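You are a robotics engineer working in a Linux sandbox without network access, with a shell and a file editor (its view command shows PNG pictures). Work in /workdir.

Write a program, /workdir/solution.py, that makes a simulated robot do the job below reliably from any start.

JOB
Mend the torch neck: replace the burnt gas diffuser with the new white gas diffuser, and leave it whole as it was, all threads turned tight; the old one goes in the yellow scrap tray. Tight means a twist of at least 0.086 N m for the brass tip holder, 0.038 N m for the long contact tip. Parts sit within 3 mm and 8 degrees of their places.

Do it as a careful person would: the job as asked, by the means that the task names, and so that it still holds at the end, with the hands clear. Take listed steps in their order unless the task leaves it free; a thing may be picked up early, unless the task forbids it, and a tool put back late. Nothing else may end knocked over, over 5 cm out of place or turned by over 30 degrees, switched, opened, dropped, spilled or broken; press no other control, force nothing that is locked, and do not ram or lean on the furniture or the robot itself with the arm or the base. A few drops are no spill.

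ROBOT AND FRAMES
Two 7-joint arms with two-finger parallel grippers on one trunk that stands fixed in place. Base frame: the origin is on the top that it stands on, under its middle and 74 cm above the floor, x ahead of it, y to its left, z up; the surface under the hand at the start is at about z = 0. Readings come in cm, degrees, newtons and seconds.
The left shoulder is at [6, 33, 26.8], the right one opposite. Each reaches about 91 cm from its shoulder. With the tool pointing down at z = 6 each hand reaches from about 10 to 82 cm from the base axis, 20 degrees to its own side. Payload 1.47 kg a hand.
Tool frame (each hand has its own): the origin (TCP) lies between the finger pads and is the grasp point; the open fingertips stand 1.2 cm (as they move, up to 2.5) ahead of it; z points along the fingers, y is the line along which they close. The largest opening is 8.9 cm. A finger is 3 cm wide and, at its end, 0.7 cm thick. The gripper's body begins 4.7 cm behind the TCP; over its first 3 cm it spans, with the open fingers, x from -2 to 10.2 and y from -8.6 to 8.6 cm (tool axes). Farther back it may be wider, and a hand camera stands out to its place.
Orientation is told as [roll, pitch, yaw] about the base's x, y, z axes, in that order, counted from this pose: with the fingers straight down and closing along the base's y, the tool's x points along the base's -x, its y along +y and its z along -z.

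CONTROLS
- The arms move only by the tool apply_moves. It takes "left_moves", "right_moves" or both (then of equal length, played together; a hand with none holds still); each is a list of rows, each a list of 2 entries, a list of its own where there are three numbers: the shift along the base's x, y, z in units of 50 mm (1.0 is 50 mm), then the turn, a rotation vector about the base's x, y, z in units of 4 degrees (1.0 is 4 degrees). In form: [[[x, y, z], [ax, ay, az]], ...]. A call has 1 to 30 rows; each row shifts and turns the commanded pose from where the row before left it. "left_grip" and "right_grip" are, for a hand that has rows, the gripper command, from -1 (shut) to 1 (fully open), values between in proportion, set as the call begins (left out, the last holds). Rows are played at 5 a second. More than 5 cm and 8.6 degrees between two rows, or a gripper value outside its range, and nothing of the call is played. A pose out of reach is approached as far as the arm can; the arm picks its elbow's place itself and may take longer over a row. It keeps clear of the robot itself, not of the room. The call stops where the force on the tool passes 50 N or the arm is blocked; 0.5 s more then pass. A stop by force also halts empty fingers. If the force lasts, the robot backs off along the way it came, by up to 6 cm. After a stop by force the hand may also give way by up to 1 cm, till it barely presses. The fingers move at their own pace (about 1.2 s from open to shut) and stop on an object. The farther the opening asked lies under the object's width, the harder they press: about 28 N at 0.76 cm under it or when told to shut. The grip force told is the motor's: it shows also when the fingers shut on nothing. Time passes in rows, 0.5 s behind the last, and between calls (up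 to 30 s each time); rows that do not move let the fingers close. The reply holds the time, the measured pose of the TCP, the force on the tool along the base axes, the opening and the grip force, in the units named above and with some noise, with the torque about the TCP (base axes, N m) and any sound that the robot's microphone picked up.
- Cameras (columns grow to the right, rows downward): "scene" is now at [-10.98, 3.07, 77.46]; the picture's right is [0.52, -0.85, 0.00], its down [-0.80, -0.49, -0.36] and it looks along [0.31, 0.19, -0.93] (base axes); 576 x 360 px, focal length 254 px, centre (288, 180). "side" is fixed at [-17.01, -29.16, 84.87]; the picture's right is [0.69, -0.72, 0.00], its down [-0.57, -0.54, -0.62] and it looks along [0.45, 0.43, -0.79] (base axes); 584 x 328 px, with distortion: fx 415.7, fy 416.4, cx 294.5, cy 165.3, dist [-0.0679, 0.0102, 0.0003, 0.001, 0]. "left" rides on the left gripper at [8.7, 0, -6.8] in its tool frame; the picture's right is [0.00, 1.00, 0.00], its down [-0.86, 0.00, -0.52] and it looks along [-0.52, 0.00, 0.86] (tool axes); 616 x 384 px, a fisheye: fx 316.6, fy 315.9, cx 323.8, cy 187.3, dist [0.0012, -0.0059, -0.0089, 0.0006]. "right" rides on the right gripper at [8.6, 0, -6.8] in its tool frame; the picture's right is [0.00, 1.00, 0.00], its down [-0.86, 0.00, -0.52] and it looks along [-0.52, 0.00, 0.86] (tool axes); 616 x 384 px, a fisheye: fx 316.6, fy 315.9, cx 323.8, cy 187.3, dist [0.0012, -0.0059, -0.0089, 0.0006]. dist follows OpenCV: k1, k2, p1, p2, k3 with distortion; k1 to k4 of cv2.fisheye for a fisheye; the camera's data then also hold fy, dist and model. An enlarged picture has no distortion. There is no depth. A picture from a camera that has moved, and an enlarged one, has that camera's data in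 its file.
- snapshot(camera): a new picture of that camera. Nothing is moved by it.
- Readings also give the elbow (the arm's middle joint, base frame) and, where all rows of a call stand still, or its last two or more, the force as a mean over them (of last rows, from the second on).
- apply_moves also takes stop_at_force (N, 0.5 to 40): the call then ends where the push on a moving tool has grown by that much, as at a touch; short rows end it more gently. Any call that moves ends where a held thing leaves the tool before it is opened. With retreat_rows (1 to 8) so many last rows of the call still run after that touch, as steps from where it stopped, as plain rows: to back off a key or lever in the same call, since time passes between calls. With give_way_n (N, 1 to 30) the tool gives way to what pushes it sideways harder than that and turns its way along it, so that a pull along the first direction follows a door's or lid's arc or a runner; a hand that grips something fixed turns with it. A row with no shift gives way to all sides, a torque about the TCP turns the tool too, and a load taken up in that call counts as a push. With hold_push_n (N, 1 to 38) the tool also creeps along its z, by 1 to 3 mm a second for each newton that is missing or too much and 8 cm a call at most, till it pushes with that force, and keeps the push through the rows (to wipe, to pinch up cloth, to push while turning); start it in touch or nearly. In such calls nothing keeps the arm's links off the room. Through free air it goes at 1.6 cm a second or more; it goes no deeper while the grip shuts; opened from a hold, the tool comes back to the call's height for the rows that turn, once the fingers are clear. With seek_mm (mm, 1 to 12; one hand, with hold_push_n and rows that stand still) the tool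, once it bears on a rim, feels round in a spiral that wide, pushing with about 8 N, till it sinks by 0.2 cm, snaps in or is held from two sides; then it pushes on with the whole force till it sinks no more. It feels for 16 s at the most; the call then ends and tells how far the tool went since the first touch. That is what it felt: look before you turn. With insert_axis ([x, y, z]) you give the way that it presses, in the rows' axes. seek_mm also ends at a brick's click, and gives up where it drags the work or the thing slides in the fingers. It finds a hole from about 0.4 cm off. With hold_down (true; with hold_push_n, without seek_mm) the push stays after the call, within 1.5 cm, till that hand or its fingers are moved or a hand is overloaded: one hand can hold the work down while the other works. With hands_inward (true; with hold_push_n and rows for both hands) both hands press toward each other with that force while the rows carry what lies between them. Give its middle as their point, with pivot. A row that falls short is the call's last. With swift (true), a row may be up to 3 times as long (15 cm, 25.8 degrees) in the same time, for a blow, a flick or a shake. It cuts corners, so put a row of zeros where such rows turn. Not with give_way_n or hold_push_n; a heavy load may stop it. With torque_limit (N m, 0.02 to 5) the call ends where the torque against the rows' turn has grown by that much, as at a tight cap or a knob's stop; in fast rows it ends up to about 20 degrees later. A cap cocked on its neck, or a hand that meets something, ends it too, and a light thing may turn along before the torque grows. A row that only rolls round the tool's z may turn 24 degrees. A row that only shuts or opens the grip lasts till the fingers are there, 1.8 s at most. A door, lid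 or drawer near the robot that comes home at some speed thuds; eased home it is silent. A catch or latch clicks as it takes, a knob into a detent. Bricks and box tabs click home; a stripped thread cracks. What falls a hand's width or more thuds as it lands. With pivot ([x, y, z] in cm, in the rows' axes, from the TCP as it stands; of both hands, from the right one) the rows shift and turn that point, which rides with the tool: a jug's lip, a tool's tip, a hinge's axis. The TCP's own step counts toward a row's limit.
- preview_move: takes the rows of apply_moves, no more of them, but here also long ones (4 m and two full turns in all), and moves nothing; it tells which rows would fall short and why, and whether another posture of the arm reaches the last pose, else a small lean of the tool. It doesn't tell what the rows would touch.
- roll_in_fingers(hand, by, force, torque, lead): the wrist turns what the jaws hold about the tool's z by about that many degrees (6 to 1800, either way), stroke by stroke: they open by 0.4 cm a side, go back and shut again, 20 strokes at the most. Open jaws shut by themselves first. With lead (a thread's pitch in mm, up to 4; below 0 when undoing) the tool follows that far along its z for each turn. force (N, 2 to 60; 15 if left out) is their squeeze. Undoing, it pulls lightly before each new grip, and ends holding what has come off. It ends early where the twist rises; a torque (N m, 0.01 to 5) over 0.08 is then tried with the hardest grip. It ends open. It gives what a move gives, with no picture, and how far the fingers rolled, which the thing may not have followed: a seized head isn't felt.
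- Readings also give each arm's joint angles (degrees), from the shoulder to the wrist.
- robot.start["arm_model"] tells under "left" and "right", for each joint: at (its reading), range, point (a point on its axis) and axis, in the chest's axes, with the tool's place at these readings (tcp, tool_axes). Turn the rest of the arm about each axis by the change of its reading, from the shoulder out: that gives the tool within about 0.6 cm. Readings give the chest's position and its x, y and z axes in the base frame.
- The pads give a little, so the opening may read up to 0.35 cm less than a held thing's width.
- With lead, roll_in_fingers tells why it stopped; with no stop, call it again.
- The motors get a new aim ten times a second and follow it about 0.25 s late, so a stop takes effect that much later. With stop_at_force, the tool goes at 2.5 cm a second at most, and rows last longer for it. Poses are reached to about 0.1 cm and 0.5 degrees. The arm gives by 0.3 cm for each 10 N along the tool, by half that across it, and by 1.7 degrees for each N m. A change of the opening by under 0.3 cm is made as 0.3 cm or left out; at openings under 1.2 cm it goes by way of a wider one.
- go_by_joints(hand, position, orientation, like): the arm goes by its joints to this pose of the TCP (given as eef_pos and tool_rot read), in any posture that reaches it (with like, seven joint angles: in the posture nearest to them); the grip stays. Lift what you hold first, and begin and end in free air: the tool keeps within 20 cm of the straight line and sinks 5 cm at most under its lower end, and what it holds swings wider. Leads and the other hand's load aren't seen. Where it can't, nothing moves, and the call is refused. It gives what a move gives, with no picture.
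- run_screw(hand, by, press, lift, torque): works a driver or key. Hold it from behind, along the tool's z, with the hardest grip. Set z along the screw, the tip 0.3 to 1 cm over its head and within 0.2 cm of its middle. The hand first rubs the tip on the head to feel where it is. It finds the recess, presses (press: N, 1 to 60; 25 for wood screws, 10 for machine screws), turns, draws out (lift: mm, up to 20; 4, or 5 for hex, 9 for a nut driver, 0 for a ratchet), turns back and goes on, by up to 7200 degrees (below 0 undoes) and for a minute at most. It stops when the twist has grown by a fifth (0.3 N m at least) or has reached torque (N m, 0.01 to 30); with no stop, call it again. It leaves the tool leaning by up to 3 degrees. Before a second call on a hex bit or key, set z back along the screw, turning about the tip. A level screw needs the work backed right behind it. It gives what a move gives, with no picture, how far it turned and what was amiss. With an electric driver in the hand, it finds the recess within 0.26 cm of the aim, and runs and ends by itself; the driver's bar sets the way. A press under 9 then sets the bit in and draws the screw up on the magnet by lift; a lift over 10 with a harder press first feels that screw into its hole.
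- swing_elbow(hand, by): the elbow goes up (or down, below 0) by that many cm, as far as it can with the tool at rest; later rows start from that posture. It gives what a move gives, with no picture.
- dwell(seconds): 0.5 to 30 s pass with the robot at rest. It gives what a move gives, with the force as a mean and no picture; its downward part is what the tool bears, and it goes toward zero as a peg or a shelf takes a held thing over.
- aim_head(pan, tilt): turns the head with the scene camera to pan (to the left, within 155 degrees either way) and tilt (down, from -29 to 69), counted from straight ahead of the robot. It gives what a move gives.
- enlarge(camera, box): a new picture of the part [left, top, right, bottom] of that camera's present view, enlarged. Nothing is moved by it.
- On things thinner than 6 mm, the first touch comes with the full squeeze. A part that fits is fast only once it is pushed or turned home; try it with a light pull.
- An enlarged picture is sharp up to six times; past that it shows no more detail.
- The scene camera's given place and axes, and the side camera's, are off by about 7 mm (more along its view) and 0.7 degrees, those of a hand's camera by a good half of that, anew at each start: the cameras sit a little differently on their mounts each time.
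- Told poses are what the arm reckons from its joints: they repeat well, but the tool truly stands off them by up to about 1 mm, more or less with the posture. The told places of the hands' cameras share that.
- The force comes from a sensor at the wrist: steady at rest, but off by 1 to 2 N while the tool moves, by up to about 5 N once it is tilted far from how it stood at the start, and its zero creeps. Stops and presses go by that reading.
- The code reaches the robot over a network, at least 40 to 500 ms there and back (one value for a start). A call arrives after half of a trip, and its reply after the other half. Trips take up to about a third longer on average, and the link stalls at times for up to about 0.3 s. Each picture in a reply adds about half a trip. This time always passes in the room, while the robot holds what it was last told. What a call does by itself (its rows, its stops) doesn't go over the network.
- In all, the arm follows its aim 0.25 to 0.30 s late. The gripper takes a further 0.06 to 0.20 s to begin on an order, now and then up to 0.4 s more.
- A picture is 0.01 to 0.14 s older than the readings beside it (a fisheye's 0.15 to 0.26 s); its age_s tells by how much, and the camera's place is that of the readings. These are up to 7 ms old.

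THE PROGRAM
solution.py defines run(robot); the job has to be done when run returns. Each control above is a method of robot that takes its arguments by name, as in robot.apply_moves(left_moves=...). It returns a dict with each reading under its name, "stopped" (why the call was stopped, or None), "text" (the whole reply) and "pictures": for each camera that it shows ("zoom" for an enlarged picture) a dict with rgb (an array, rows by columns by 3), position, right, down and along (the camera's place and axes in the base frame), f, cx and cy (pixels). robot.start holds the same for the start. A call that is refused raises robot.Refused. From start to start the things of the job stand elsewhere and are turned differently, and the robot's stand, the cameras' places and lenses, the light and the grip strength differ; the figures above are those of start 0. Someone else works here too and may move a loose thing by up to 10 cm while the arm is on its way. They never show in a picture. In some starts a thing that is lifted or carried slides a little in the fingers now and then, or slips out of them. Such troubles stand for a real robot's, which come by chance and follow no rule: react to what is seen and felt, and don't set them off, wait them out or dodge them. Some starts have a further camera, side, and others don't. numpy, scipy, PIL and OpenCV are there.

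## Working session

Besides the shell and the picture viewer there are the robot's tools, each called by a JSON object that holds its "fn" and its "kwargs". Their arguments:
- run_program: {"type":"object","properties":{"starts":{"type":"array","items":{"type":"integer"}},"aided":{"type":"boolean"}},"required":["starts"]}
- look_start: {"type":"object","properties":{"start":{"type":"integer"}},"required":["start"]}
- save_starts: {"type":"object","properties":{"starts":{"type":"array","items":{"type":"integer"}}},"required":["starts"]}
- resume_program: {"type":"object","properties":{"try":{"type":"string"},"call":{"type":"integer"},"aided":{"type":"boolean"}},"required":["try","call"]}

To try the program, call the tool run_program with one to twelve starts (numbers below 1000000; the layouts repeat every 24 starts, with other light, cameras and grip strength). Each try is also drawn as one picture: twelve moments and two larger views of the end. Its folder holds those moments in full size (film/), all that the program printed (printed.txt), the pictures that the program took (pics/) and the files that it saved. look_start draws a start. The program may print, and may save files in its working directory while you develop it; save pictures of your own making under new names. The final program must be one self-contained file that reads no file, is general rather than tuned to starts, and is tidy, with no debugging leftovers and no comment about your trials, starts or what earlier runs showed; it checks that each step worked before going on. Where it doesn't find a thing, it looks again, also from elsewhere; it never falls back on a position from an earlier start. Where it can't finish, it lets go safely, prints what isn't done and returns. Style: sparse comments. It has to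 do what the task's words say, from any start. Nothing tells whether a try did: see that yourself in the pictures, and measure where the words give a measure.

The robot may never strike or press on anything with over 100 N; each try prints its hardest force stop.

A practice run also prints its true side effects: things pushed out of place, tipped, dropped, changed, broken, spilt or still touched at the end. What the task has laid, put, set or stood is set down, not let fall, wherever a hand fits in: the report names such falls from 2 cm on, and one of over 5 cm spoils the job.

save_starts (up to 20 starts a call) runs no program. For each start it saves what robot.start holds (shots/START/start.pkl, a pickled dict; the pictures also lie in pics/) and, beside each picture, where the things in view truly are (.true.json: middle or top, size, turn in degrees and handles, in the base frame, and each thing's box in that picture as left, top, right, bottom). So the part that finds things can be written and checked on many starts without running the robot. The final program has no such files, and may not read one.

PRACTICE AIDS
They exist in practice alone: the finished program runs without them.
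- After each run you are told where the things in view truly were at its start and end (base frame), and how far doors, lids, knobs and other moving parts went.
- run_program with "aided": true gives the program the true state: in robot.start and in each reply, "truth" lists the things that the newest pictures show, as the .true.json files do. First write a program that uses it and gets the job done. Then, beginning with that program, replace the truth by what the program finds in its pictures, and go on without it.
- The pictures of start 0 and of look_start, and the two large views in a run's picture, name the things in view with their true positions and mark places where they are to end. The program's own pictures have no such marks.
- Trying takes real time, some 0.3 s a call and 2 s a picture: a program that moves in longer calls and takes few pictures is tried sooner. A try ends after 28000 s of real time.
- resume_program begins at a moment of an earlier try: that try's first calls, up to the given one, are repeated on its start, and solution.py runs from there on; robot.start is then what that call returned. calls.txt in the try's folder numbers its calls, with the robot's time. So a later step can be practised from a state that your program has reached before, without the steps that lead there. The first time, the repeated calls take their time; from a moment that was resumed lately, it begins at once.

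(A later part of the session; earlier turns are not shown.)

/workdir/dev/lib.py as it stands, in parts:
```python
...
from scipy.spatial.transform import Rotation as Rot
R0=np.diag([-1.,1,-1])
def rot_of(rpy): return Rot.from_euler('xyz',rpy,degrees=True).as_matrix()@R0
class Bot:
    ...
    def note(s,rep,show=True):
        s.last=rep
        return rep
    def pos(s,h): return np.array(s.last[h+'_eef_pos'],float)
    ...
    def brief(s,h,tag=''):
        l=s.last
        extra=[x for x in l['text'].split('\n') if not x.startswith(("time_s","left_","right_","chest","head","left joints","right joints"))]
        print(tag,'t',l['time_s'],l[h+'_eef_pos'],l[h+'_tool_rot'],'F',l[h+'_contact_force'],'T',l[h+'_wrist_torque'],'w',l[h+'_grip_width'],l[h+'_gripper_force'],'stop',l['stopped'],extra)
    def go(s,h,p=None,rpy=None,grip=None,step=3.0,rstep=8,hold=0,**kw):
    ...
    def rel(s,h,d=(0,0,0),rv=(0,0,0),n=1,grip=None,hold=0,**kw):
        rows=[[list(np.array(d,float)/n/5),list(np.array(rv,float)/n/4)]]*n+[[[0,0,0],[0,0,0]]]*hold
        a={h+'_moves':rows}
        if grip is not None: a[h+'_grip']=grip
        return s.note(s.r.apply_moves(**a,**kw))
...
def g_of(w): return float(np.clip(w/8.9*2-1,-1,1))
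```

{"fn": "resume_program", "kwargs": {"try": "007_start1", "call": 99, "aided": true}}

```text
start 1: the program ran to its end; ended at 368 s after 38 calls; force stops 0; side effects: neck holder is still touched; picture: runs/008_start1/film.png
truly, at the start (base frame, cm): white gas diffuser middle [28.6, 15.2, 1.9], turned -93.0 degrees; long contact tip middle [24.5, -2.0, 12.9], turned -90.0 degrees; push-on nozzle middle [24.5, -2.0, 10.5], turned -90.0 degrees; scrap tray top [25.9, -17.6, 0.4], turned -110.0 degrees; leaflet middle [48.4, -2.9, 12.8], turned -86.0 degrees; spares board middle [28.6, 15.2, 0.9], turned -93.0 degrees; yellow scrap tray middle [25.9, -17.6, 1.4], turned -110.0 degrees; torch neck stand middle [24.5, -2.0, 5.6], turned -90.0 degrees
truly, at the end (base frame, cm): white gas diffuser middle [28.6, 15.2, 1.9], turned -93.0 degrees; red insulating washer middle [24.5, -2.0, 10.0], turned -89.0 degrees; brass tip holder middle [24.5, -2.0, 11.1], turned 104.0 degrees; long contact tip middle [24.5, -2.0, 12.9], turned 104.0 degrees; push-on nozzle middle [30.1, -32.0, 4.0], turned -90.0 degrees; burnt gas diffuser middle [24.5, -2.0, 8.7], turned -90.0 degrees; scrap tray top [25.9, -17.6, 0.4], turned -110.0 degrees; torch neck stand middle [24.5, -2.0, 5.6], turned -90.0 degrees; yellow scrap tray middle [25.9, -17.6, 1.4], turned -110.0 degrees; spares board middle [28.6, 15.2, 0.9], turned -93.0 degrees; leaflet middle [48.4, -2.9, 12.8], turned -86.0 degrees; orange spatter blanket middle [24.5, 48.9, 2.3], its own corners [[22.6, 50.0, 0.1], [19.7, 35.6, 2.7], [24.0, 47.9, 6.7], [31.9, 64.5, 0.6]], 24% lying open; contact tip box middle [53.5, 30.0, 1.4], turned -90.0 degrees
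]
[('holder', 11.1, 56.0), ('tip', 12.9, 56.0)]
lim 0.06 t 337.7 [24.47, -2.0, 12.9] [0.3, -0.6, -120.0] F [0.1, -0.1, 0.2] T [0.08, 0.09, 0.09] w 1.56 28.0 stop stopped in row 2 (right hand): the torque grew by the amount asked; the commanded pose is now the measured one ['stopped in row 2 (right hand): the torque grew by the amount asked; the commanded pose is now the measured one']
[('holder', 11.1, 56.0), ('tip', 12.9, 56.0)]
lim 0.08 t 341.1 [24.47, -2.0, 12.89] [0.2, -0.6, -119.4] F [-0.1, -0.5, 0.7] T [0.01, -0.02, 0.12] w 1.56 27.4 stop stopped in row 2 (right hand): the torque grew by the amount asked; the commanded pose is now the measured one ['stopped in row 2 (right hand): the torque grew by the amount asked; the commanded pose is now the measured one']
[('holder', 11.1, 56.0), ('tip', 12.9, 56.0)]
lim 0.1 t 346.1 [24.47, -2.01, 12.88] [0.2, -0.6, -111.8] F [0.4, 0.0, 0.0] T [0.08, 0.04, 0.08] w 1.53 27.7 stop stopped in row 6 (right hand): the torque grew by the amount asked; the commanded pose is now the measured one ['stopped in row 6 (right hand): the torque grew by the amount asked; the commanded pose is now the measured one']
[('holder', 11.1, 56.0), ('tip', 12.9, 56.0)]
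lim 0.12 t 349.9 [24.47, -2.02, 12.88] [0.2, -0.6, -108.0] F [-0.3, -0.2, 0.3] T [0.05, -0.06, 0.11] w 1.53 27.6 stop stopped in row 3 (right hand): the torque grew by the amount asked; the commanded pose is now the measured one ['stopped in row 3 (right hand): the torque grew by the amount asked; the commanded pose is now the measured one']
[('holder', 11.1, 56.0), ('tip', 12.9, 56.0)]
lim 0.15 t 353.3 [24.47, -2.02, 12.87] [0.1, -0.6, -107.0] F [0.0, -0.1, 0.2] T [0.06, 0.02, 0.09] w 1.53 28.4 stop stopped in row 3 (right hand): the torque grew by the amount asked; the commanded pose is now the measured one ['stopped in row 3 (right hand): the torque grew by the amount asked; the commanded pose is now the measured one']
[('holder', 11.1, 57.0), ('tip', 12.9, 57.0)]
lim 0.18 t 358.7 [24.48, -2.03, 12.87] [0.1, -0.5, -91.2] F [-0.5, 0.2, 0.3] T [0.02, -0.05, -0.03] w 1.53 27.7 stop None []
[('holder', 11.1, 72.0), ('tip', 12.9, 72.0)]
lim 0.22 t 363.4 [24.49, -2.03, 12.86] [0.1, -0.5, -75.1] F [-0.3, 0.1, 0.4] T [0.0, -0.04, -0.01] w 1.53 27.6 stop None []
[('holder', 11.1, 88.0), ('tip', 12.9, 88.0)]
lim 0.3 t 368.1 [24.5, -2.03, 12.86] [0.1, -0.5, -59.1] F [-0.1, -0.3, 0.3] T [0.06, -0.01, -0.02] w 1.53 27.7 stop None []
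[('holder', 11.1, 104.0), ('tip', 12.9, 104.0)]
```

{"fn": "resume_program", "kwargs": {"try": "005_start1", "call": 74, "aided": true}}

```text
start 1: the program ran to its end; ended at 153 s after 38 calls; force stops 0; side effects: neck holder is still touched; picture: runs/009_start1/film.png
truly, at the start (base frame, cm): white gas diffuser middle [28.6, 15.2, 1.9], turned -93.0 degrees; long contact tip middle [24.5, -2.0, 12.9], turned -90.0 degrees; push-on nozzle middle [24.5, -2.0, 10.5], turned -90.0 degrees; scrap tray top [25.9, -17.6, 0.4], turned -110.0 degrees; leaflet middle [48.4, -2.9, 12.8], turned -86.0 degrees; spares board middle [28.6, 15.2, 0.9], turned -93.0 degrees; yellow scrap tray middle [25.9, -17.6, 1.4], turned -110.0 degrees; torch neck stand middle [24.5, -2.0, 5.6], turned -90.0 degrees
truly, at the end (base frame, cm): white gas diffuser middle [28.6, 15.2, 1.9], turned -93.0 degrees; red insulating washer middle [24.5, -2.0, 10.0], turned -90.0 degrees; brass tip holder middle [24.5, -2.0, 11.1], turned -7.0 degrees; long contact tip middle [24.5, -2.0, 12.9], turned -7.0 degrees; push-on nozzle middle [30.1, -32.0, 4.0], turned -90.0 degrees; burnt gas diffuser middle [24.5, -2.0, 8.7], turned -90.0 degrees; scrap tray top [25.9, -17.6, 0.4], turned -110.0 degrees; torch neck stand middle [24.5, -2.0, 5.6], turned -90.0 degrees; yellow scrap tray middle [25.9, -17.6, 1.4], turned -110.0 degrees; spares board middle [28.6, 15.2, 0.9], turned -93.0 degrees; leaflet middle [48.4, -2.9, 12.8], turned -86.0 degrees; orange spatter blanket middle [24.5, 48.9, 2.3], its own corners [[22.6, 50.0, 0.1], [19.7, 35.6, 2.7], [24.0, 47.9, 6.7], [31.9, 64.5, 0.6]], 24% lying open; contact tip box middle [53.5, 30.0, 1.4], turned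 -90.0 degrees
[('holder', 11.1, -90.0), ('tip', 12.9, -90.0)]
lim 0.04 t 115.4 [24.5, -1.96, 12.98] [0.0, -0.1, 0.7] F [0.1, 0.5, 0.2] T [-0.03, 0.02, 0.07] w 1.56 28.0 stop stopped in row 2 (right hand): the torque grew by the amount asked; the commanded pose is now the measured one ['stopped in row 2 (right hand): the torque grew by the amount asked; the commanded pose is now the measured one']
[('holder', 11.1, -89.0), ('tip', 12.9, -89.0)]
lim 0.06 t 119.1 [24.5, -1.96, 12.97] [0.0, -0.1, 0.7] F [0.1, -0.2, 0.1] T [-0.02, 0.0, 0.1] w 1.56 27.5 stop stopped in row 2 (right hand): the torque grew by the amount asked; the commanded pose is now the measured one ['stopped in row 2 (right hand): the torque grew by the amount asked; the commanded pose is now the measured one']
[('holder', 11.1, -89.0), ('tip', 12.9, -89.0)]
lim 0.08 t 123.1 [24.5, -1.96, 12.97] [0.0, -0.1, 1.7] F [0.3, -0.2, 0.3] T [0.05, -0.01, 0.1] w 1.56 27.8 stop stopped in row 3 (right hand): the torque grew by the amount asked; the commanded pose is now the measured one ['stopped in row 3 (right hand): the torque grew by the amount asked; the commanded pose is now the measured one']
[('holder', 11.1, -88.0), ('tip', 12.9, -88.0)]
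lim 0.1 t 127.0 [24.51, -1.96, 12.96] [0.0, -0.1, 2.8] F [0.5, 0.4, 0.2] T [-0.02, 0.02, 0.11] w 1.56 27.9 stop stopped in row 3 (right hand): the torque grew by the amount asked; the commanded pose is now the measured one ['stopped in row 3 (right hand): the torque grew by the amount asked; the commanded pose is now the measured one']
[('holder', 11.1, -86.0), ('tip', 12.9, -86.0)]
lim 0.12 t 132.3 [24.51, -1.95, 12.96] [0.0, -0.1, 18.5] F [-0.1, 0.1, 0.1] T [0.01, 0.02, -0.03] w 1.56 27.9 stop None []
[('holder', 11.1, -71.0), ('tip', 12.9, -71.0)]
lim 0.15 t 137.4 [24.5, -1.94, 12.96] [0.0, -0.1, 34.6] F [-0.3, 0.0, 0.4] T [0.02, -0.03, -0.02] w 1.56 27.7 stop None []
[('holder', 11.1, -55.0), ('tip', 12.9, -55.0)]
lim 0.18 t 142.5 [24.5, -1.94, 12.96] [0.0, -0.1, 50.4] F [-0.1, -0.2, 0.1] T [0.02, -0.03, -0.02] w 1.56 27.8 stop None []
[('holder', 11.1, -39.0), ('tip', 12.9, -39.0)]
lim 0.22 t 147.6 [24.49, -1.93, 12.96] [0.0, -0.1, 66.4] F [-0.2, 0.2, 0.2] T [0.03, -0.01, -0.01] w 1.56 27.7 stop None []
[('holder', 11.1, -23.0), ('tip', 12.9, -23.0)]
lim 0.3 t 152.6 [24.48, -1.93, 12.95] [-0.1, -0.1, 82.6] F [-0.4, -0.4, 0.8] T [0.03, -0.05, -0.02] w 1.56 27.9 stop None []
[('holder', 11.1, -7.0), ('tip', 12.9, -7.0)]
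```

```bash
cd /workdir; cat > dev/e7.py <<'E'
def yaws(b):
    r=b.r.snapshot(camera='right')
    return [(t['name'].split()[-1],t['centre'][2],t['yaw']) for t in r['truth'] if any(k in t['name'] for k in('holder','long con'))]
def run(robot):
    b=Bot(robot)
    b.note(robot.dwell(seconds=0.5))
    h='right'
    b.go(h,[24.5,-2,14.7],[0,0,-60])
    print(yaws(b))
    for kw in (dict(force=10,torque=0.04),dict(force=15,torque=0.06),dict(force=15),dict(force=20,torque=0.08),dict(force=30,torque=0.12),dict(force=60,torque=0.5)):
        b.note(robot.roll_in_fingers(hand=h,by=200,lead=1.0,**kw)); b.brief(h,str(kw)); print(yaws(b))
    b.go(h,[24.5,-2,13],[0,0,-60],grip=g_of(2.5))
    for kw in (dict(force=20,torque=0.12),dict(force=30,torque=0.2),dict(force=60,torque=0.8)):
        b.note(robot.roll_in_fingers(hand=h,by=200,lead=1.25,**kw)); b.brief(h,str(kw)); print(yaws(b))
E
cat dev/lib.py dev/e7.py > solution.py
```

```text
(no output)
```

{"fn": "resume_program", "kwargs": {"try": "007_start1", "call": 99, "aided": true}}

```text
start 1: the program ran to its end; ended at 477 s after 22 calls; force stops 0; side effects: none; picture: runs/010_start1/film.png
truly, at the start (base frame, cm): white gas diffuser middle [28.6, 15.2, 1.9], turned -93.0 degrees; long contact tip middle [24.5, -2.0, 12.9], turned -90.0 degrees; push-on nozzle middle [24.5, -2.0, 10.5], turned -90.0 degrees; scrap tray top [25.9, -17.6, 0.4], turned -110.0 degrees; leaflet middle [48.4, -2.9, 12.8], turned -86.0 degrees; spares board middle [28.6, 15.2, 0.9], turned -93.0 degrees; yellow scrap tray middle [25.9, -17.6, 1.4], turned -110.0 degrees; torch neck stand middle [24.5, -2.0, 5.6], turned -90.0 degrees
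truly, at the end (base frame, cm): white gas diffuser middle [28.6, 15.2, 1.9], turned -93.0 degrees; red insulating washer middle [24.5, -2.0, 10.0], turned -93.0 degrees; brass tip holder middle [24.5, -2.0, 11.1], turned 50.0 degrees; long contact tip middle [24.5, -2.0, 12.9], turned 50.0 degrees; push-on nozzle middle [30.1, -32.0, 4.0], turned -90.0 degrees; burnt gas diffuser middle [24.5, -2.0, 8.7], turned -91.0 degrees; scrap tray top [25.9, -17.6, 0.4], turned -110.0 degrees; torch neck stand middle [24.5, -2.0, 5.6], turned -90.0 degrees; yellow scrap tray middle [25.9, -17.6, 1.4], turned -110.0 degrees; spares board middle [28.6, 15.2, 0.9], turned -93.0 degrees; leaflet middle [48.4, -2.9, 12.8], turned -86.0 degrees; orange spatter blanket middle [24.5, 48.9, 2.3], its own corners [[22.6, 50.0, 0.1], [19.7, 35.6, 2.7], [24.0, 47.9, 6.7], [31.9, 64.5, 0.6]], 24% lying open; contact tip box middle [53.5, 30.0, 1.4], turned -90.0 degrees
lder', 11.1, 56.0), ('tip', 12.9, 56.0)]
{'force': 10, 'torque': 0.04} t 344.7 [24.49, -1.97, 14.66] [0.1, -0.1, -61.8] F [-0.3, 0.0, 0.1] T [0.02, -0.05, -0.01] w 1.6 0.0 stop the twist at the wrist rose to the torque asked for ['fingers rolled: 0.0', 'strokes: 2', 'stopped: the twist at the wrist rose to the torque asked for']
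[('holder', 11.1, 56.0), ('tip', 12.9, 60.0)]
{'force': 15, 'torque': 0.06} t 356.3 [24.54, -2.01, 14.66] [0.1, -0.2, -67.2] F [-0.1, 0.0, 0.1] T [0.02, -0.02, -0.01] w 1.67 0.1 stop the twist at the wrist rose to the torque asked for ['fingers rolled: 1.0', 'strokes: 2', 'stopped: the twist at the wrist rose to the torque asked for']
[('holder', 11.1, 56.0), ('tip', 12.9, 59.0)]
{'force': 15} t 365.6 [24.55, -1.95, 14.59] [-0.1, 0.1, 92.8] F [-0.1, 0.0, 0.3] T [0.0, -0.02, -0.01] w 1.56 0.1 stop None ['fingers rolled: 200.0', 'strokes: 2']
[('holder', 11.1, 55.0), ('tip', 12.9, 55.0)]
{'force': 20, 'torque': 0.08} t 378.4 [24.5, -1.97, 14.55] [0.0, 0.1, 77.8] F [-0.1, -0.1, -0.1] T [0.02, -0.01, 0.0] w 1.6 0.1 stop the twist at the wrist rose to the torque asked for ['fingers rolled: 11.0', 'strokes: 2', 'stopped: the twist at the wrist rose to the torque asked for']
[('holder', 11.1, 54.0), ('tip', 12.9, 55.0)]
{'force': 30, 'torque': 0.12} t 398.3 [24.5, -1.97, 14.44] [0.1, 0.1, 58.3] F [-0.3, 0.2, 0.1] T [-0.01, -0.04, -0.01] w 1.6 0.1 stop None ['fingers rolled: 200.0', 'strokes: 2']
[('holder', 11.1, 53.0), ('tip', 12.9, 52.0)]
{'force': 60, 'torque': 0.5} t 416.4 [24.51, -1.99, 14.37] [0.1, 0.3, 38.5] F [-0.1, -0.1, -0.2] T [0.02, -0.02, -0.02] w 1.6 0.1 stop None ['fingers rolled: 200.0', 'strokes: 2']
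[('holder', 11.1, 52.0), ('tip', 12.9, 52.0)]
{'force': 20, 'torque': 0.12} t 437.7 [24.5, -2.02, 13.99] [-0.4, -0.1, -174.0] F [-0.3, 0.0, 0.0] T [0.0, -0.05, -0.01] w 2.11 0.1 stop the twist at the wrist rose to the torque asked for ['fingers rolled: 1.0', 'strokes: 2', 'stopped: the twist at the wrist rose to the torque asked for']
[('holder', 11.1, 52.0), ('tip', 12.9, 52.0)]
{'force': 30, 'torque': 0.2} t 457.9 [24.49, -2.02, 13.95] [-0.6, -0.3, 166.5] F [0.0, -0.1, 0.2] T [0.02, -0.01, -0.01] w 2.18 0.1 stop None ['fingers rolled: 200.0', 'strokes: 3']
[('holder', 11.1, 51.0), ('tip', 12.9, 51.0)]
{'force': 60, 'torque': 0.8} t 476.8 [24.47, -1.98, 13.9] [-0.3, -0.4, 146.4] F [0.0, 0.0, 0.2] T [0.01, -0.01, -0.01] w 2.11 0.2 stop None ['fingers rolled: 200.0', 'strokes: 3']
[('holder', 11.1, 50.0), ('tip', 12.9, 50.0)]
```

```bash
cd /workdir; cat > dev/e8.py <<'E'
H='right'
NAMES=dict(nozzle='push-on nozzle',holder='brass tip holder',washer='red insulating washer',old='burnt gas diffuser',new='white gas diffuser',tray='yellow scrap tray',board='spares board',stand='torch neck stand',tip='long contact tip')
class Stop(Exception): pass
def run(robot):
    try: run2(robot)
    except Stop as e: print('STOP',e)
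def run2(robot):
    b=Bot(robot); known={}
    def upd(r):
        for t in r.get('truth') or []:
            for k,n in NAMES.items():
                if t['name']==n:
                    if k in('tray','board','stand') and k in known and np.linalg.norm(np.array(known[k]['centre'])-t['centre'])>0.15: print('!!! MOVED',k,known[k]['centre'],t['centre'],'t',b.last['time_s'])
                    known[k]=t
    def see():
        upd(robot.snapshot(camera=H))
    def c(k): return np.array(known[k]['centre'],float)
    def inhand(k,tag):
        see(); d=c(k)-b.pos(H)
        print('  inhand',k,tag,np.round(d,2),'tilt',known[k]['tilt'],'w',b.last[H+'_grip_width'],b.last[H+'_gripper_force'],'t',b.last['time_s'],'stop',(b.last['stopped'] or '')[:90],[x for x in b.last['text'].split('\n') if 'sound' in x or 'heard' in x])
        if b.last[H+'_grip_width']<0.5 or np.linalg.norm(d)>6:
            robot.dwell(seconds=2); 
            p=b.pos(H); b.go(H,[p[0],p[1],25],grip=1); see(); print('!!! LOST',k,known[k]); raise Stop('lost '+k)
        return d
    upd(robot.start)
    p=b.pos('left'); b.go('left',[p[0],p[1],max(p[2],35)]); b.go('left',[25,58,35])
    p=b.pos(H); b.go(H,[p[0],p[1],max(p[2],35)]); b.go(H,[26,0,33]); see()
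    S=c('stand'); S[2]=0
    def travel(xy,z=19):
        p=b.pos(H)
        if p[2]<z-0.3: b.go(H,[p[0],p[1],z])
        if not b.last['stopped']: b.go(H,[xy[0],xy[1],z],[0,0,0])
    def pick(k,tipz,w,z=19):
        p0=c(k); travel(p0,z); see()
        if np.linalg.norm(c(k)-p0)>0.15: print('!!! MOVED',k,p0,c(k)); travel(c(k),z)
        p0=c(k)
        foot=known[k]['foot_top_z'][0]
        b.go(H,[p0[0],p0[1],known[k]['foot_top_z'][1]+3.5],grip=g_of(w+1.4)); see()
        if np.linalg.norm(c(k)-p0)>0.15: print('!!! MOVED late',k,p0,c(k)); return pick(k,tipz,w,z)
        b.go(H,[p0[0],p0[1],foot+tipz+2.55],stop_at_force=5)
        b.go(H,[p0[0],p0[1],foot+tipz+2.55])
        b.rel(H,grip=-1)
        return inhand(k,'gripped')
    def place(k,xy,footz,above,z=19,push=None):
        p=b.pos(H); b.go(H,[p[0],p[1],z]); inhand(k,'lifted')
        travel(xy,z); d=inhand(k,'carried')
        half=known[k]['size'][2]/2
        b.go(H,[xy[0]-d[0],xy[1],footz+half-d[2]+above]); d=inhand(k,'above')
        b.go(H,[xy[0]-d[0],xy[1],footz+half-d[2]+above])
        b.go(H,[xy[0]-d[0],xy[1],footz+half-d[2]-0.3],step=0.2,stop_at_force=push or 3); inhand(k,'down'); b.brief(H,'   ')
        print('  placed',k,known[k]['centre'],'want',xy[:2],footz+half)
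    def letgo(w): b.rel(H,grip=g_of(w+1.4))
    T=c('tray')
    A=np.array([T[0]+8,min(T[1]-18,-36)]); A=np.array([32,-48.]); B=np.array([22,-47.]); B=np.array([30,-39.]); C=np.array([22,-39.])
    pick('nozzle',2.4,2.8,21); place('nozzle',A,0,1,23); letgo(2.8)
    travel(S,19); see()
    pick('holder',0.15,1.6)
    b.note(robot.roll_in_fingers(hand=H,by=-1800,force=30,lead=-1.25)); b.brief(H,'undo'); inhand('holder','undone')
    place('holder',B,0,1); letgo(1.6)
    pick('washer',0.12,2.0); place('washer',C,0,1); letgo(2)
    pick('old',0.6,2.0); travel(c('tray')); see(); place('old',c('tray'),0.4,1); letgo(2)
    pick('new',0.6,2.0); place('new',S,7.7,3.8); letgo(2)
    pick('washer',0.12,2.0); place('washer',S,9.7,1.8); letgo(2)
    pick('holder',0.15,1.6); place('holder',S,10.7,0.8)
    b.note(robot.roll_in_fingers(hand=H,by=1800,force=20,lead=1.25)); b.brief(H,'screw')
    see(); print(known['holder'])
    p=b.pos(H); b.go(H,[p[0],p[1],19])
    pick('nozzle',2.4,2.8); place('nozzle',S,6.5,8.3,23,push=25); letgo(2.8)
    p=b.pos(H); b.go(H,[p[0],p[1],23]); see()
    print('END',{k:(t['centre'],t['tilt']) for k,t in known.items()})
E
cat dev/lib.py dev/e8.py > solution.py
```

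```text
(no output)
```

{"fn": "run_program", "kwargs": {"starts": [0,2,3,4,5,6], "aided": true}}

```text
start 0: the program ran to its end; ended at 117 s after 41 calls; force stops 0; side effects: none; picture: runs/011_start0/film.png
truly, at the start (base frame, cm): white gas diffuser middle [29.0, 26.3, 1.9], turned -94.0 degrees; long contact tip middle [24.5, 8.0, 12.9], turned -90.0 degrees; push-on nozzle middle [24.5, 8.0, 10.5], turned -90.0 degrees; scrap tray top [23.8, -7.9, 0.4], turned -64.0 degrees; leaflet middle [50.6, 2.8, 12.8], turned -81.0 degrees; orange spatter blanket middle [24.4, 58.9, 2.3], its own corners [[22.6, 60.0, 0.1], [19.7, 45.6, 2.7], [24.0, 57.9, 6.7], [31.9, 74.5, 0.6]], 24% lying open; blanket weight middle [25.1, 79.3, 2.3], turned -90.0 degrees; blanket weight middle [17.8, 78.5, 2.3], turned -90.0 degrees; blanket weight middle [32.3, 78.5, 2.3], turned -90.0 degrees; blanket weight middle [10.6, 79.3, 2.3], turned -90.0 degrees; torch neck stand middle [24.5, 8.0, 5.6], turned -90.0 degrees; yellow scrap tray middle [23.8, -7.9, 1.4], turned -64.0 degrees; weight rack middle [21.5, 87.5, 0.9], turned -90.0 degrees
truly, at the end (base frame, cm): white gas diffuser middle [29.0, 26.3, 1.9], turned -94.0 degrees; red insulating washer middle [24.5, 8.0, 10.0], turned -90.0 degrees; brass tip holder middle [24.5, 8.0, 11.4], turned 129.0 degrees; long contact tip middle [24.5, 8.0, 13.2], turned 129.0 degrees; push-on nozzle middle [32.1, -48.0, 4.0], turned -90.0 degrees; burnt gas diffuser middle [24.5, 8.0, 8.7], turned -90.0 degrees; scrap tray top [23.8, -7.9, 0.4], turned -64.0 degrees; torch neck stand middle [24.5, 8.0, 5.6], turned -90.0 degrees; yellow scrap tray middle [23.8, -7.9, 1.4], turned -64.0 degrees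; spares board middle [29.0, 26.3, 0.9], turned -94.0 degrees; leaflet middle [50.6, 2.8, 12.8], turned -81.0 degrees; orange spatter blanket middle [24.4, 58.9, 2.3], its own corners [[22.6, 60.0, 0.1], [19.7, 45.6, 2.7], [24.0, 57.9, 6.7], [31.9, 74.5, 0.6]], 24% lying open; blanket weight middle [25.1, 79.3, 2.3], turned -90.0 degrees; blanket weight middle [17.8, 78.5, 2.3], turned -90.0 degrees; blanket weight middle [32.3, 78.5, 2.3], turned -90.0 degrees; blanket weight middle [10.6, 79.3, 2.3], turned -90.0 degrees
  inhand nozzle gripped [ 0.02 -0.02 -0.99] tilt 0 w 2.75 27.8 t 14.3 stop  []
  inhand nozzle lifted [ 0.01  0.02 -0.95] tilt 0 w 2.75 27.5 t 15.9 stop  ['heard: pop']
  inhand nozzle carried [-0.06  0.01 -0.96] tilt 1 w 2.75 28.0 t 20.6 stop  []
  inhand nozzle above [-0.03  0.04 -0.9 ] tilt 1 w 2.75 28.4 t 22.6 stop  []
  inhand nozzle down [ 0.04  0.   -0.99] tilt 0 w 2.75 28.0 t 25.6 stop stopped in row 7 (right hand): the force on the tool changed by as much as was asked; the  []
    t 25.6 [32.06, -48.0, 4.99] [0.3, 0.0, 0.0] F [0.1, 0.4, 0.7] T [-0.07, 0.08, 0.0] w 2.75 28.0 stop stopped in row 7 (right hand): the force on the tool changed by as much as was asked; the commanded pose now lies on the row's line, as far along as the tool got ["stopped in row 7 (right hand): the force on the tool changed by as much as was asked; the commanded pose now lies on the row's line, as far along as the tool got"]
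  placed nozzle [32.1, -48.0, 4.0] want [ 32. -48.] 4.0
  inhand holder gripped [ 0.08  0.02 -1.89] tilt 0 w 1.57 28.2 t 39.2 stop  []
undo t 111.3 [24.43, 7.96, 13.27] [-0.3, 0.0, 39.6] F [0.4, 0.0, 0.2] T [0.02, 0.06, 0.01] w 2.44 0.1 stop None ['fingers rolled: -940.0', 'strokes: 6']
  inhand holder undone [ 0.07  0.04 -1.87] tilt 0 w 2.44 0.1 t 111.3 stop  []
  inhand holder lifted [ 0.11  0.1  -7.56] tilt 0 w 2.44 0.0 t 112.5 stop  []
!!! LOST holder {'name': 'brass tip holder', 'centre': [24.5, 8.0, 11.4], 'size': [1.6, 1.6, 1.6], 'yaw': 129.0, 'tilt': 0, 'foot_top_z': [10.6, 12.2]}
STOP lost holder

start 2: the program ran to its end; ended at 116 s after 41 calls; force stops 0; side effects: none; picture: runs/011_start2/film.png
truly, at the start (base frame, cm): white gas diffuser middle [25.1, 10.3, 1.9], turned -111.0 degrees; long contact tip middle [24.5, -7.0, 12.9], turned -90.0 degrees; push-on nozzle middle [24.5, -7.0, 10.5], turned -90.0 degrees; scrap tray top [23.5, -27.9, 0.4], turned -111.0 degrees; leaflet middle [49.5, -11.5, 12.8], turned -84.0 degrees; spares board middle [25.1, 10.3, 0.9], turned -111.0 degrees; torch neck stand middle [24.5, -7.0, 5.6], turned -90.0 degrees; contact tip box middle [53.5, 25.0, 1.4], turned -90.0 degrees; gas nozzle box middle [61.5, 25.0, 1.8], turned -90.0 degrees; yellow scrap tray middle [23.5, -27.9, 1.4], turned -111.0 degrees
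truly, at the end (base frame, cm): white gas diffuser middle [25.1, 10.3, 1.9], turned -111.0 degrees; red insulating washer middle [24.5, -7.0, 10.0], turned -90.0 degrees; brass tip holder middle [24.5, -7.0, 11.4], turned -10.0 degrees; long contact tip middle [24.5, -7.0, 13.1], turned -10.0 degrees; push-on nozzle middle [32.1, -48.0, 4.0], turned -87.0 degrees; burnt gas diffuser middle [24.5, -7.0, 8.7], turned -90.0 degrees; scrap tray top [23.5, -27.9, 0.4], turned -111.0 degrees; torch neck stand middle [24.5, -7.0, 5.6], turned -90.0 degrees; leaflet middle [49.5, -11.5, 12.8], turned -84.0 degrees; spares board middle [25.1, 10.3, 0.9], turned -111.0 degrees; yellow scrap tray middle [23.5, -27.9, 1.4], turned -111.0 degrees; blanket weight middle [25.1, 64.3, 2.3], turned -90.0 degrees; blanket weight middle [17.9, 63.5, 2.3], turned -90.0 degrees; blanket weight middle [32.4, 63.5, 2.3], turned -90.0 degrees; orange spatter blanket middle [24.5, 43.9, 2.3], its own corners [[22.6, 45.0, 0.1], [19.7, 30.6, 2.7], [24.0, 42.9, 6.7], [31.9, 59.5, 0.6]], 24% lying open; blanket weight middle [10.6, 64.3, 2.3], turned -90.0 degrees
  inhand nozzle gripped [-0.01  0.   -0.98] tilt 0 w 2.76 27.1 t 19.6 stop  []
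  inhand nozzle lifted [ 0.    0.02 -0.95] tilt 0 w 2.76 27.6 t 21.5 stop  ['heard: pop']
  inhand nozzle carried [-0.05  0.05 -1.03] tilt 0 w 2.76 27.9 t 25.5 stop  []
  inhand nozzle above [-0.03 -0.01 -1.07] tilt 0 w 2.76 28.0 t 27.7 stop  []
  inhand nozzle down [ 0.    0.   -1.06] tilt 0 w 2.76 27.7 t 31.2 stop stopped in row 7 (right hand): the force on the tool changed by as much as was asked; the  []
    t 31.2 [32.1, -48.0, 5.06] [0.2, 0.1, 0.1] F [-0.5, 0.0, 1.0] T [0.02, 0.0, -0.02] w 2.76 27.7 stop stopped in row 7 (right hand): the force on the tool changed by as much as was asked; the commanded pose now lies on the row's line, as far along as the tool got ["stopped in row 7 (right hand): the force on the tool changed by as much as was asked; the commanded pose now lies on the row's line, as far along as the tool got"]
  placed nozzle [32.1, -48.0, 4.0] want [ 32. -48.] 4.0
  inhand holder gripped [-0.01  0.   -1.94] tilt 0 w 1.56 27.9 t 45.6 stop  []
undo t 109.0 [24.49, -6.98, 13.27] [-0.6, -0.1, 80.2] F [-0.1, -0.3, 0.9] T [0.05, -0.02, 0.0] w 2.44 0.1 stop None ['fingers rolled: -800.0', 'strokes: 5']
  inhand holder undone [ 0.01 -0.02 -1.87] tilt 0 w 2.44 0.1 t 109.0 stop  []
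  inhand holder lifted [ 0.06  0.04 -7.64] tilt 0 w 2.44 0.0 t 110.4 stop  []
!!! LOST holder {'name': 'brass tip holder', 'centre': [24.5, -7.0, 11.4], 'size': [1.6, 1.6, 1.6], 'yaw': -10.0, 'tilt': 0, 'foot_top_z': [10.6, 12.2]}
STOP lost holder

start 3: the program ran to its end; ended at 119 s after 41 calls; force stops 0; side effects: none; picture: runs/011_start3/film.png
truly, at the start (base frame, cm): white gas diffuser middle [26.0, 25.8, 1.9], turned -79.0 degrees; long contact tip middle [24.5, 8.0, 12.9], turned -90.0 degrees; push-on nozzle middle [24.5, 8.0, 10.5], turned -90.0 degrees; scrap tray top [23.8, -8.2, 0.4], turned -91.0 degrees; leaflet middle [49.9, 8.5, 12.8], turned -83.0 degrees; torch neck stand middle [24.5, 8.0, 5.6], turned -90.0 degrees; yellow scrap tray middle [23.8, -8.2, 1.4], turned -91.0 degrees; contact tip box middle [53.5, 40.0, 1.4], turned -90.0 degrees
truly, at the end (base frame, cm): white gas diffuser middle [26.0, 25.8, 1.9], turned -79.0 degrees; red insulating washer middle [24.5, 7.9, 10.0], turned -90.0 degrees; brass tip holder middle [24.5, 7.9, 11.4], turned 129.0 degrees; long contact tip middle [24.5, 7.9, 13.2], turned 129.0 degrees; push-on nozzle middle [32.1, -47.9, 4.0], turned -90.0 degrees; burnt gas diffuser middle [24.5, 7.9, 8.7], turned -90.0 degrees; scrap tray top [23.8, -8.2, 0.4], turned -91.0 degrees; torch neck stand middle [24.5, 7.9, 5.6], turned -90.0 degrees; yellow scrap tray middle [23.8, -8.2, 1.4], turned -91.0 degrees; leaflet middle [49.9, 8.5, 12.8], turned -83.0 degrees; spares board middle [26.0, 25.8, 0.9], turned -79.0 degrees; orange spatter blanket middle [24.5, 58.9, 2.3], its own corners [[22.6, 60.0, 0.1], [19.7, 45.6, 2.7], [24.0, 57.9, 6.7], [31.9, 74.5, 0.6]],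 24% lying open; blanket weight middle [25.1, 79.3, 2.3], turned -90.0 degrees; blanket weight middle [17.9, 78.5, 2.3], turned -90.0 degrees; blanket weight middle [32.4, 78.5, 2.3], turned -90.0 degrees; blanket weight middle [10.6, 79.3, 2.3], turned -90.0 degrees
  inhand nozzle gripped [-0.05  0.02 -1.05] tilt 0 w 2.75 27.9 t 16.1 stop  []
  inhand nozzle lifted [-0.06  0.02 -1.01] tilt 0 w 2.75 27.9 t 17.6 stop  ['heard: pop']
  inhand nozzle carried [-0.1   0.   -0.97] tilt 1 w 2.75 27.7 t 22.1 stop  []
  inhand nozzle above [-0.11  0.05 -1.02] tilt 1 w 2.75 28.0 t 24.1 stop  []
  inhand nozzle down [-0.01 -0.02 -1.03] tilt 1 w 2.75 27.5 t 27.0 stop stopped in row 7 (right hand): the force on the tool changed by as much as was asked; the  []
    t 27.0 [32.11, -47.98, 5.03] [0.2, 0.1, 0.0] F [-0.5, -0.4, 0.3] T [-0.01, 0.02, 0.0] w 2.75 27.5 stop stopped in row 7 (right hand): the force on the tool changed by as much as was asked; the commanded pose now lies on the row's line, as far along as the tool got ["stopped in row 7 (right hand): the force on the tool changed by as much as was asked; the commanded pose now lies on the row's line, as far along as the tool got"]
  placed nozzle [32.1, -48.0, 4.0] want [ 32. -48.] 4.0
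  inhand holder gripped [ 0.06 -0.06 -1.89] tilt 0 w 1.55 27.7 t 40.4 stop  []
undo t 113.8 [24.51, 7.96, 13.27] [0.3, -0.6, 39.9] F [-0.2, 0.0, 0.0] T [0.01, -0.03, 0.01] w 2.44 0.0 stop None ['fingers rolled: -940.0', 'strokes: 6']
  inhand holder undone [-0.01 -0.06 -1.87] tilt 0 w 2.44 0.0 t 113.8 stop  []
  inhand holder lifted [-0.01 -0.11 -7.62] tilt 0 w 2.44 0.1 t 114.9 stop  []
!!! LOST holder {'name': 'brass tip holder', 'centre': [24.5, 7.9, 11.4], 'size': [1.6, 1.6, 1.6], 'yaw': 129.0, 'tilt': 0, 'foot_top_z': [10.6, 12.2]}
STOP lost holder

start 4: the program ran to its end; ended at 122 s after 41 calls; force stops 0; side effects: none; picture: runs/011_start4/film.png
truly, at the start (base frame, cm): white gas diffuser middle [26.3, 14.5, 1.9], turned -109.0 degrees; long contact tip middle [24.5, -2.0, 12.9], turned -90.0 degrees; push-on nozzle middle [24.5, -2.0, 10.5], turned -90.0 degrees; scrap tray top [25.3, -20.0, 0.4], turned -97.0 degrees; leaflet middle [50.3, -3.2, 12.8], turned -103.0 degrees; spares board middle [26.3, 14.5, 0.9], turned -109.0 degrees; torch neck stand middle [24.5, -2.0, 5.6], turned -90.0 degrees; yellow scrap tray middle [25.3, -20.0, 1.4], turned -97.0 degrees; contact tip box middle [53.5, 30.0, 1.4], turned -90.0 degrees
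truly, at the end (base frame, cm): white gas diffuser middle [26.3, 14.5, 1.9], turned -109.0 degrees; red insulating washer middle [24.5, -2.0, 10.0], turned -90.0 degrees; brass tip holder middle [24.5, -2.0, 11.4], turned 129.0 degrees; long contact tip middle [24.5, -2.0, 13.2], turned 129.0 degrees; push-on nozzle middle [32.2, -48.0, 4.0], turned -90.0 degrees; burnt gas diffuser middle [24.5, -2.0, 8.7], turned -90.0 degrees; scrap tray top [25.3, -20.0, 0.4], turned -97.0 degrees; torch neck stand middle [24.5, -2.0, 5.6], turned -90.0 degrees; spares board middle [26.3, 14.5, 0.9], turned -109.0 degrees; yellow scrap tray middle [25.3, -20.0, 1.4], turned -97.0 degrees; leaflet middle [50.3, -3.2, 12.8], turned -103.0 degrees; orange spatter blanket middle [24.5, 48.9, 2.3], its own corners [[22.6, 50.0, 0.1], [19.7, 35.6, 2.7], [24.0, 47.9, 6.7], [31.9, 64.5, 0.6]], 24% lying open; blanket weight middle [25.1, 69.3, 2.3], turned -90.0 degrees; blanket weight middle [17.9, 68.5, 2.3], turned -90.0 degrees; blanket weight middle [32.4, 68.5, 2.3], turned -90.0 degrees; blanket weight middle [10.6, 69.3, 2.3], turned -90.0 degrees
  inhand nozzle gripped [-0.01  0.05 -0.95] tilt 1 w 2.76 27.5 t 17.5 stop  []
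  inhand nozzle lifted [-0.01  0.04 -0.98] tilt 2 w 2.76 27.9 t 19.1 stop  ['heard: pop']
  inhand nozzle carried [ 0.    0.02 -1.05] tilt 2 w 2.76 27.8 t 23.1 stop  []
  inhand nozzle above [ 0.02  0.   -1.07] tilt 2 w 2.76 27.6 t 25.1 stop  []
  inhand nozzle down [ 0.08 -0.05 -1.05] tilt 2 w 2.76 27.7 t 28.2 stop stopped in row 7 (right hand): the force on the tool changed by as much as was asked; the  []
    t 28.2 [32.02, -48.05, 5.05] [-0.1, 0.0, -0.1] F [-0.7, 0.1, 0.4] T [-0.07, 0.01, 0.01] w 2.76 27.7 stop stopped in row 7 (right hand): the force on the tool changed by as much as was asked; the commanded pose now lies on the row's line, as far along as the tool got ["stopped in row 7 (right hand): the force on the tool changed by as much as was asked; the commanded pose now lies on the row's line, as far along as the tool got"]
  placed nozzle [32.1, -48.1, 4.0] want [ 32. -48.] 4.0
  inhand holder gripped [ 0.04  0.12 -1.87] tilt 0 w 1.56 27.9 t 41.2 stop  []
undo t 115.8 [24.52, -2.1, 13.26] [0.9, -0.2, 40.3] F [0.0, -0.4, 0.1] T [0.08, -0.01, 0.01] w 2.44 0.1 stop None ['fingers rolled: -940.0', 'strokes: 6']
  inhand holder undone [-0.02  0.1  -1.86] tilt 0 w 2.44 0.1 t 115.8 stop  []
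  inhand holder lifted [ 0.02  0.1  -7.63] tilt 0 w 2.44 0.1 t 117.0 stop  []
!!! LOST holder {'name': 'brass tip holder', 'centre': [24.5, -2.0, 11.4], 'size': [1.6, 1.6, 1.6], 'yaw': 129.0, 'tilt': 0, 'foot_top_z': [10.6, 12.2]}
STOP lost holder

start 5: the program ran to its end; ended at 141 s after 41 calls; force stops 0; side effects: none; picture: runs/011_start5/film.png
truly, at the start (base frame, cm): white gas diffuser middle [24.4, 25.2, 1.9], turned -120.0 degrees; long contact tip middle [24.5, 8.0, 12.9], turned -90.0 degrees; push-on nozzle middle [24.5, 8.0, 10.5], turned -90.0 degrees; scrap tray top [23.6, -11.7, 0.4], turned -51.0 degrees; leaflet middle [46.4, 9.4, 12.8], turned -94.0 degrees; spares board middle [24.4, 25.2, 0.9], turned -120.0 degrees
truly, at the end (base frame, cm): white gas diffuser middle [24.4, 25.2, 1.9], turned -120.0 degrees; red insulating washer middle [24.5, 8.0, 10.0], turned -90.0 degrees; brass tip holder middle [24.5, 8.0, 11.4], turned 129.0 degrees; long contact tip middle [24.5, 8.0, 13.2], turned 129.0 degrees; push-on nozzle middle [32.1, -48.0, 4.0], turned -90.0 degrees; burnt gas diffuser middle [24.5, 8.0, 8.7], turned -90.0 degrees; scrap tray top [23.6, -11.7, 0.4], turned -51.0 degrees; torch neck stand middle [24.5, 8.0, 5.6], turned -90.0 degrees; leaflet middle [46.4, 9.4, 12.8], turned -94.0 degrees; spares board middle [24.4, 25.2, 0.9], turned -120.0 degrees; yellow scrap tray middle [23.6, -11.7, 1.4], turned -51.0 degrees; orange spatter blanket middle [24.5, 58.9, 2.3], its own corners [[22.6, 60.0, 0.1], [19.7, 45.6, 2.7], [24.0, 57.9, 6.7], [31.9, 74.5, 0.6]], 24% lying open; blanket weight middle [25.1, 79.3, 2.3], turned -90.0 degrees; blanket weight middle [17.9, 78.5, 2.3], turned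 -90.0 degrees; blanket weight middle [32.4, 78.5, 2.3], turned -90.0 degrees; blanket weight middle [10.6, 79.3, 2.3], turned -90.0 degrees
  inhand nozzle gripped [-0.07  0.07 -0.94] tilt 1 w 2.77 27.7 t 22.1 stop  []
  inhand nozzle lifted [-0.13 -0.03 -0.89] tilt 1 w 2.77 27.6 t 24.8 stop  ['heard: pop']
  inhand nozzle carried [-0.05  0.02 -0.87] tilt 1 w 2.77 27.7 t 30.4 stop  []
  inhand nozzle above [-0.03  0.02 -0.9 ] tilt 1 w 2.77 27.7 t 33.4 stop  []
  inhand nozzle down [-0.07 -0.01 -0.96] tilt 1 w 2.77 27.6 t 37.8 stop stopped in row 7 (right hand): the force on the tool changed by as much as was asked; the  []
    t 37.8 [32.07, -47.99, 4.96] [0.0, 0.1, 0.0] F [-0.3, -0.7, 0.5] T [0.05, 0.07, 0.0] w 2.77 27.6 stop stopped in row 7 (right hand): the force on the tool changed by as much as was asked; the commanded pose now lies on the row's line, as far along as the tool got ["stopped in row 7 (right hand): the force on the tool changed by as much as was asked; the commanded pose now lies on the row's line, as far along as the tool got"]
  placed nozzle [32.0, -48.0, 4.0] want [ 32. -48.] 4.0
  inhand holder gripped [ 0.08  0.02 -1.83] tilt 0 w 1.55 27.9 t 57.0 stop  []
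undo t 132.4 [24.51, 7.98, 13.26] [0.3, 0.3, 40.1] F [-0.3, -0.3, 0.0] T [0.05, -0.05, -0.01] w 2.44 0.0 stop None ['fingers rolled: -940.0', 'strokes: 6']
  inhand holder undone [-0.01  0.02 -1.86] tilt 0 w 2.44 0.0 t 132.4 stop  []
  inhand holder lifted [ 0.05  0.07 -7.59] tilt 0 w 2.44 0.0 t 134.6 stop  []
!!! LOST holder {'name': 'brass tip holder', 'centre': [24.5, 8.0, 11.4], 'size': [1.6, 1.6, 1.6], 'yaw': 129.0, 'tilt': 0, 'foot_top_z': [10.6, 12.2]}
STOP lost holder

start 6: the program ran to its end; ended at 122 s after 41 calls; force stops 0; side effects: none; picture: runs/011_start6/film.png
truly, at the start (base frame, cm): white gas diffuser middle [23.4, 17.0, 1.9], turned -124.0 degrees; long contact tip middle [24.5, -2.0, 12.9], turned -90.0 degrees; push-on nozzle middle [24.5, -2.0, 10.5], turned -90.0 degrees; scrap tray top [26.1, -20.2, 0.4], turned -92.0 degrees; leaflet middle [49.4, -1.7, 12.8], turned -107.0 degrees; yellow scrap tray middle [26.1, -20.2, 1.4], turned -92.0 degrees; torch neck stand middle [24.5, -2.0, 5.6], turned -90.0 degrees; spares board middle [23.4, 17.0, 0.9], turned -124.0 degrees
truly, at the end (base frame, cm): white gas diffuser middle [23.4, 17.0, 1.9], turned -124.0 degrees; red insulating washer middle [24.5, -2.0, 10.0], turned -90.0 degrees; brass tip holder middle [24.5, -2.0, 11.4], turned 129.0 degrees; long contact tip middle [24.5, -2.0, 13.2], turned 129.0 degrees; push-on nozzle middle [32.0, -48.0, 4.0], turned -86.0 degrees; burnt gas diffuser middle [24.5, -2.0, 8.7], turned -90.0 degrees; scrap tray top [26.1, -20.2, 0.4], turned -92.0 degrees; torch neck stand middle [24.5, -2.0, 5.6], turned -90.0 degrees; leaflet middle [49.4, -1.7, 12.8], turned -107.0 degrees; yellow scrap tray middle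 [26.1, -20.2, 1.4], turned -92.0 degrees; spares board middle [23.4, 17.0, 0.9], turned -124.0 degrees; orange spatter blanket middle [24.5, 48.9, 2.3], its own corners [[22.6, 50.0, 0.1], [19.7, 35.6, 2.7], [24.0, 47.9, 6.7], [31.9, 64.5, 0.6]], 24% lying open; blanket weight middle [25.1, 69.3, 2.3], turned -90.0 degrees; blanket weight middle [17.8, 68.5, 2.3], turned -90.0 degrees; blanket weight middle [32.3, 68.5, 2.3], turned -90.0 degrees; blanket weight middle [10.6, 69.3, 2.3], turned -90.0 degrees
  inhand nozzle gripped [-0.01 -0.01 -0.96] tilt 0 w 2.76 28.0 t 16.8 stop  []
  inhand nozzle lifted [ 0.03  0.   -0.96] tilt 1 w 2.76 28.5 t 18.4 stop  ['heard: pop']
  inhand nozzle carried [ 0.01  0.02 -1.03] tilt 0 w 2.76 27.1 t 22.6 stop  []
  inhand nozzle above [-0.05 -0.01 -1.04] tilt 1 w 2.76 27.9 t 24.6 stop  []
  inhand nozzle down [-0.05  0.01 -1.03] tilt 0 w 2.76 28.1 t 27.7 stop stopped in row 7 (right hand): the force on the tool changed by as much as was asked; the  []
    t 27.7 [32.05, -48.01, 5.03] [-0.1, 0.2, -0.3] F [-0.1, -0.1, 0.2] T [0.01, -0.02, 0.0] w 2.76 28.1 stop stopped in row 7 (right hand): the force on the tool changed by as much as was asked; the commanded pose now lies on the row's line, as far along as the tool got ["stopped in row 7 (right hand): the force on the tool changed by as much as was asked; the commanded pose now lies on the row's line, as far along as the tool got"]
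  placed nozzle [32.0, -48.0, 4.0] want [ 32. -48.] 4.0
  inhand holder gripped [ 0.01  0.   -1.9 ] tilt 0 w 1.56 28.1 t 42.4 stop  []
undo t 116.5 [24.54, -2.04, 13.34] [0.5, -0.6, 40.4] F [0.3, 0.0, 0.1] T [0.0, 0.04, -0.01] w 2.45 0.1 stop None ['fingers rolled: -940.0', 'strokes: 6']
  inhand holder undone [-0.04  0.04 -1.94] tilt 0 w 2.45 0.1 t 116.5 stop  []
  inhand holder lifted [ 0.04  0.09 -7.6 ] tilt 0 w 2.45 0.1 t 117.7 stop  []
!!! LOST holder {'name': 'brass tip holder', 'centre': [24.5, -2.0, 11.4], 'size': [1.6, 1.6, 1.6], 'yaw': 129.0, 'tilt': 0, 'foot_top_z': [10.6, 12.2]}
STOP lost holder
```

```bash
cd /workdir; python3 - <<'E'
s=open('dev/e8.py').read()
s=s.replace("    b.note(robot.roll_in_fingers(hand=H,by=-1800,force=30,lead=-1.25)); b.brief(H,'undo');","    for i in range(4):\n        b.note(robot.roll_in_fingers(hand=H,by=-1800,force=30,lead=-1.25)); b.brief(H,'undo')\n        if b.last['stopped']: break\n   ")
s=s.replace("    b.note(robot.roll_in_fingers(hand=H,by=1800,force=20,lead=1.25)); b.brief(H,'screw')","    for i in range(3):\n        b.note(robot.roll_in_fingers(hand=H,by=1800,force=20,lead=1.25)); b.brief(H,'screw')\n        if b.last['stopped']: break")
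open('dev/e8.py','w').write(s)
s=open('dev/lib.py').read()
s=s.replace("R0=np.diag","""import builtins
def print(*a):
    with open('log.txt','a') as f: builtins.print(*a,file=f)
    if a and isinstance(a[0],str) and a[0].startswith(('!!!','STOP')): builtins.print(*a)
R0=np.diag""",1)
s=s.replace("'stop',l['stopped'],extra","'stop',(l['stopped'] or '')[:70],[e for e in extra if not e.startswith('stopped')]")
open('dev/lib.py','w').write(s)
E
cat dev/lib.py dev/e8.py > solution.py; python3 -m py_compile solution.py
```

```text
(no output)
```

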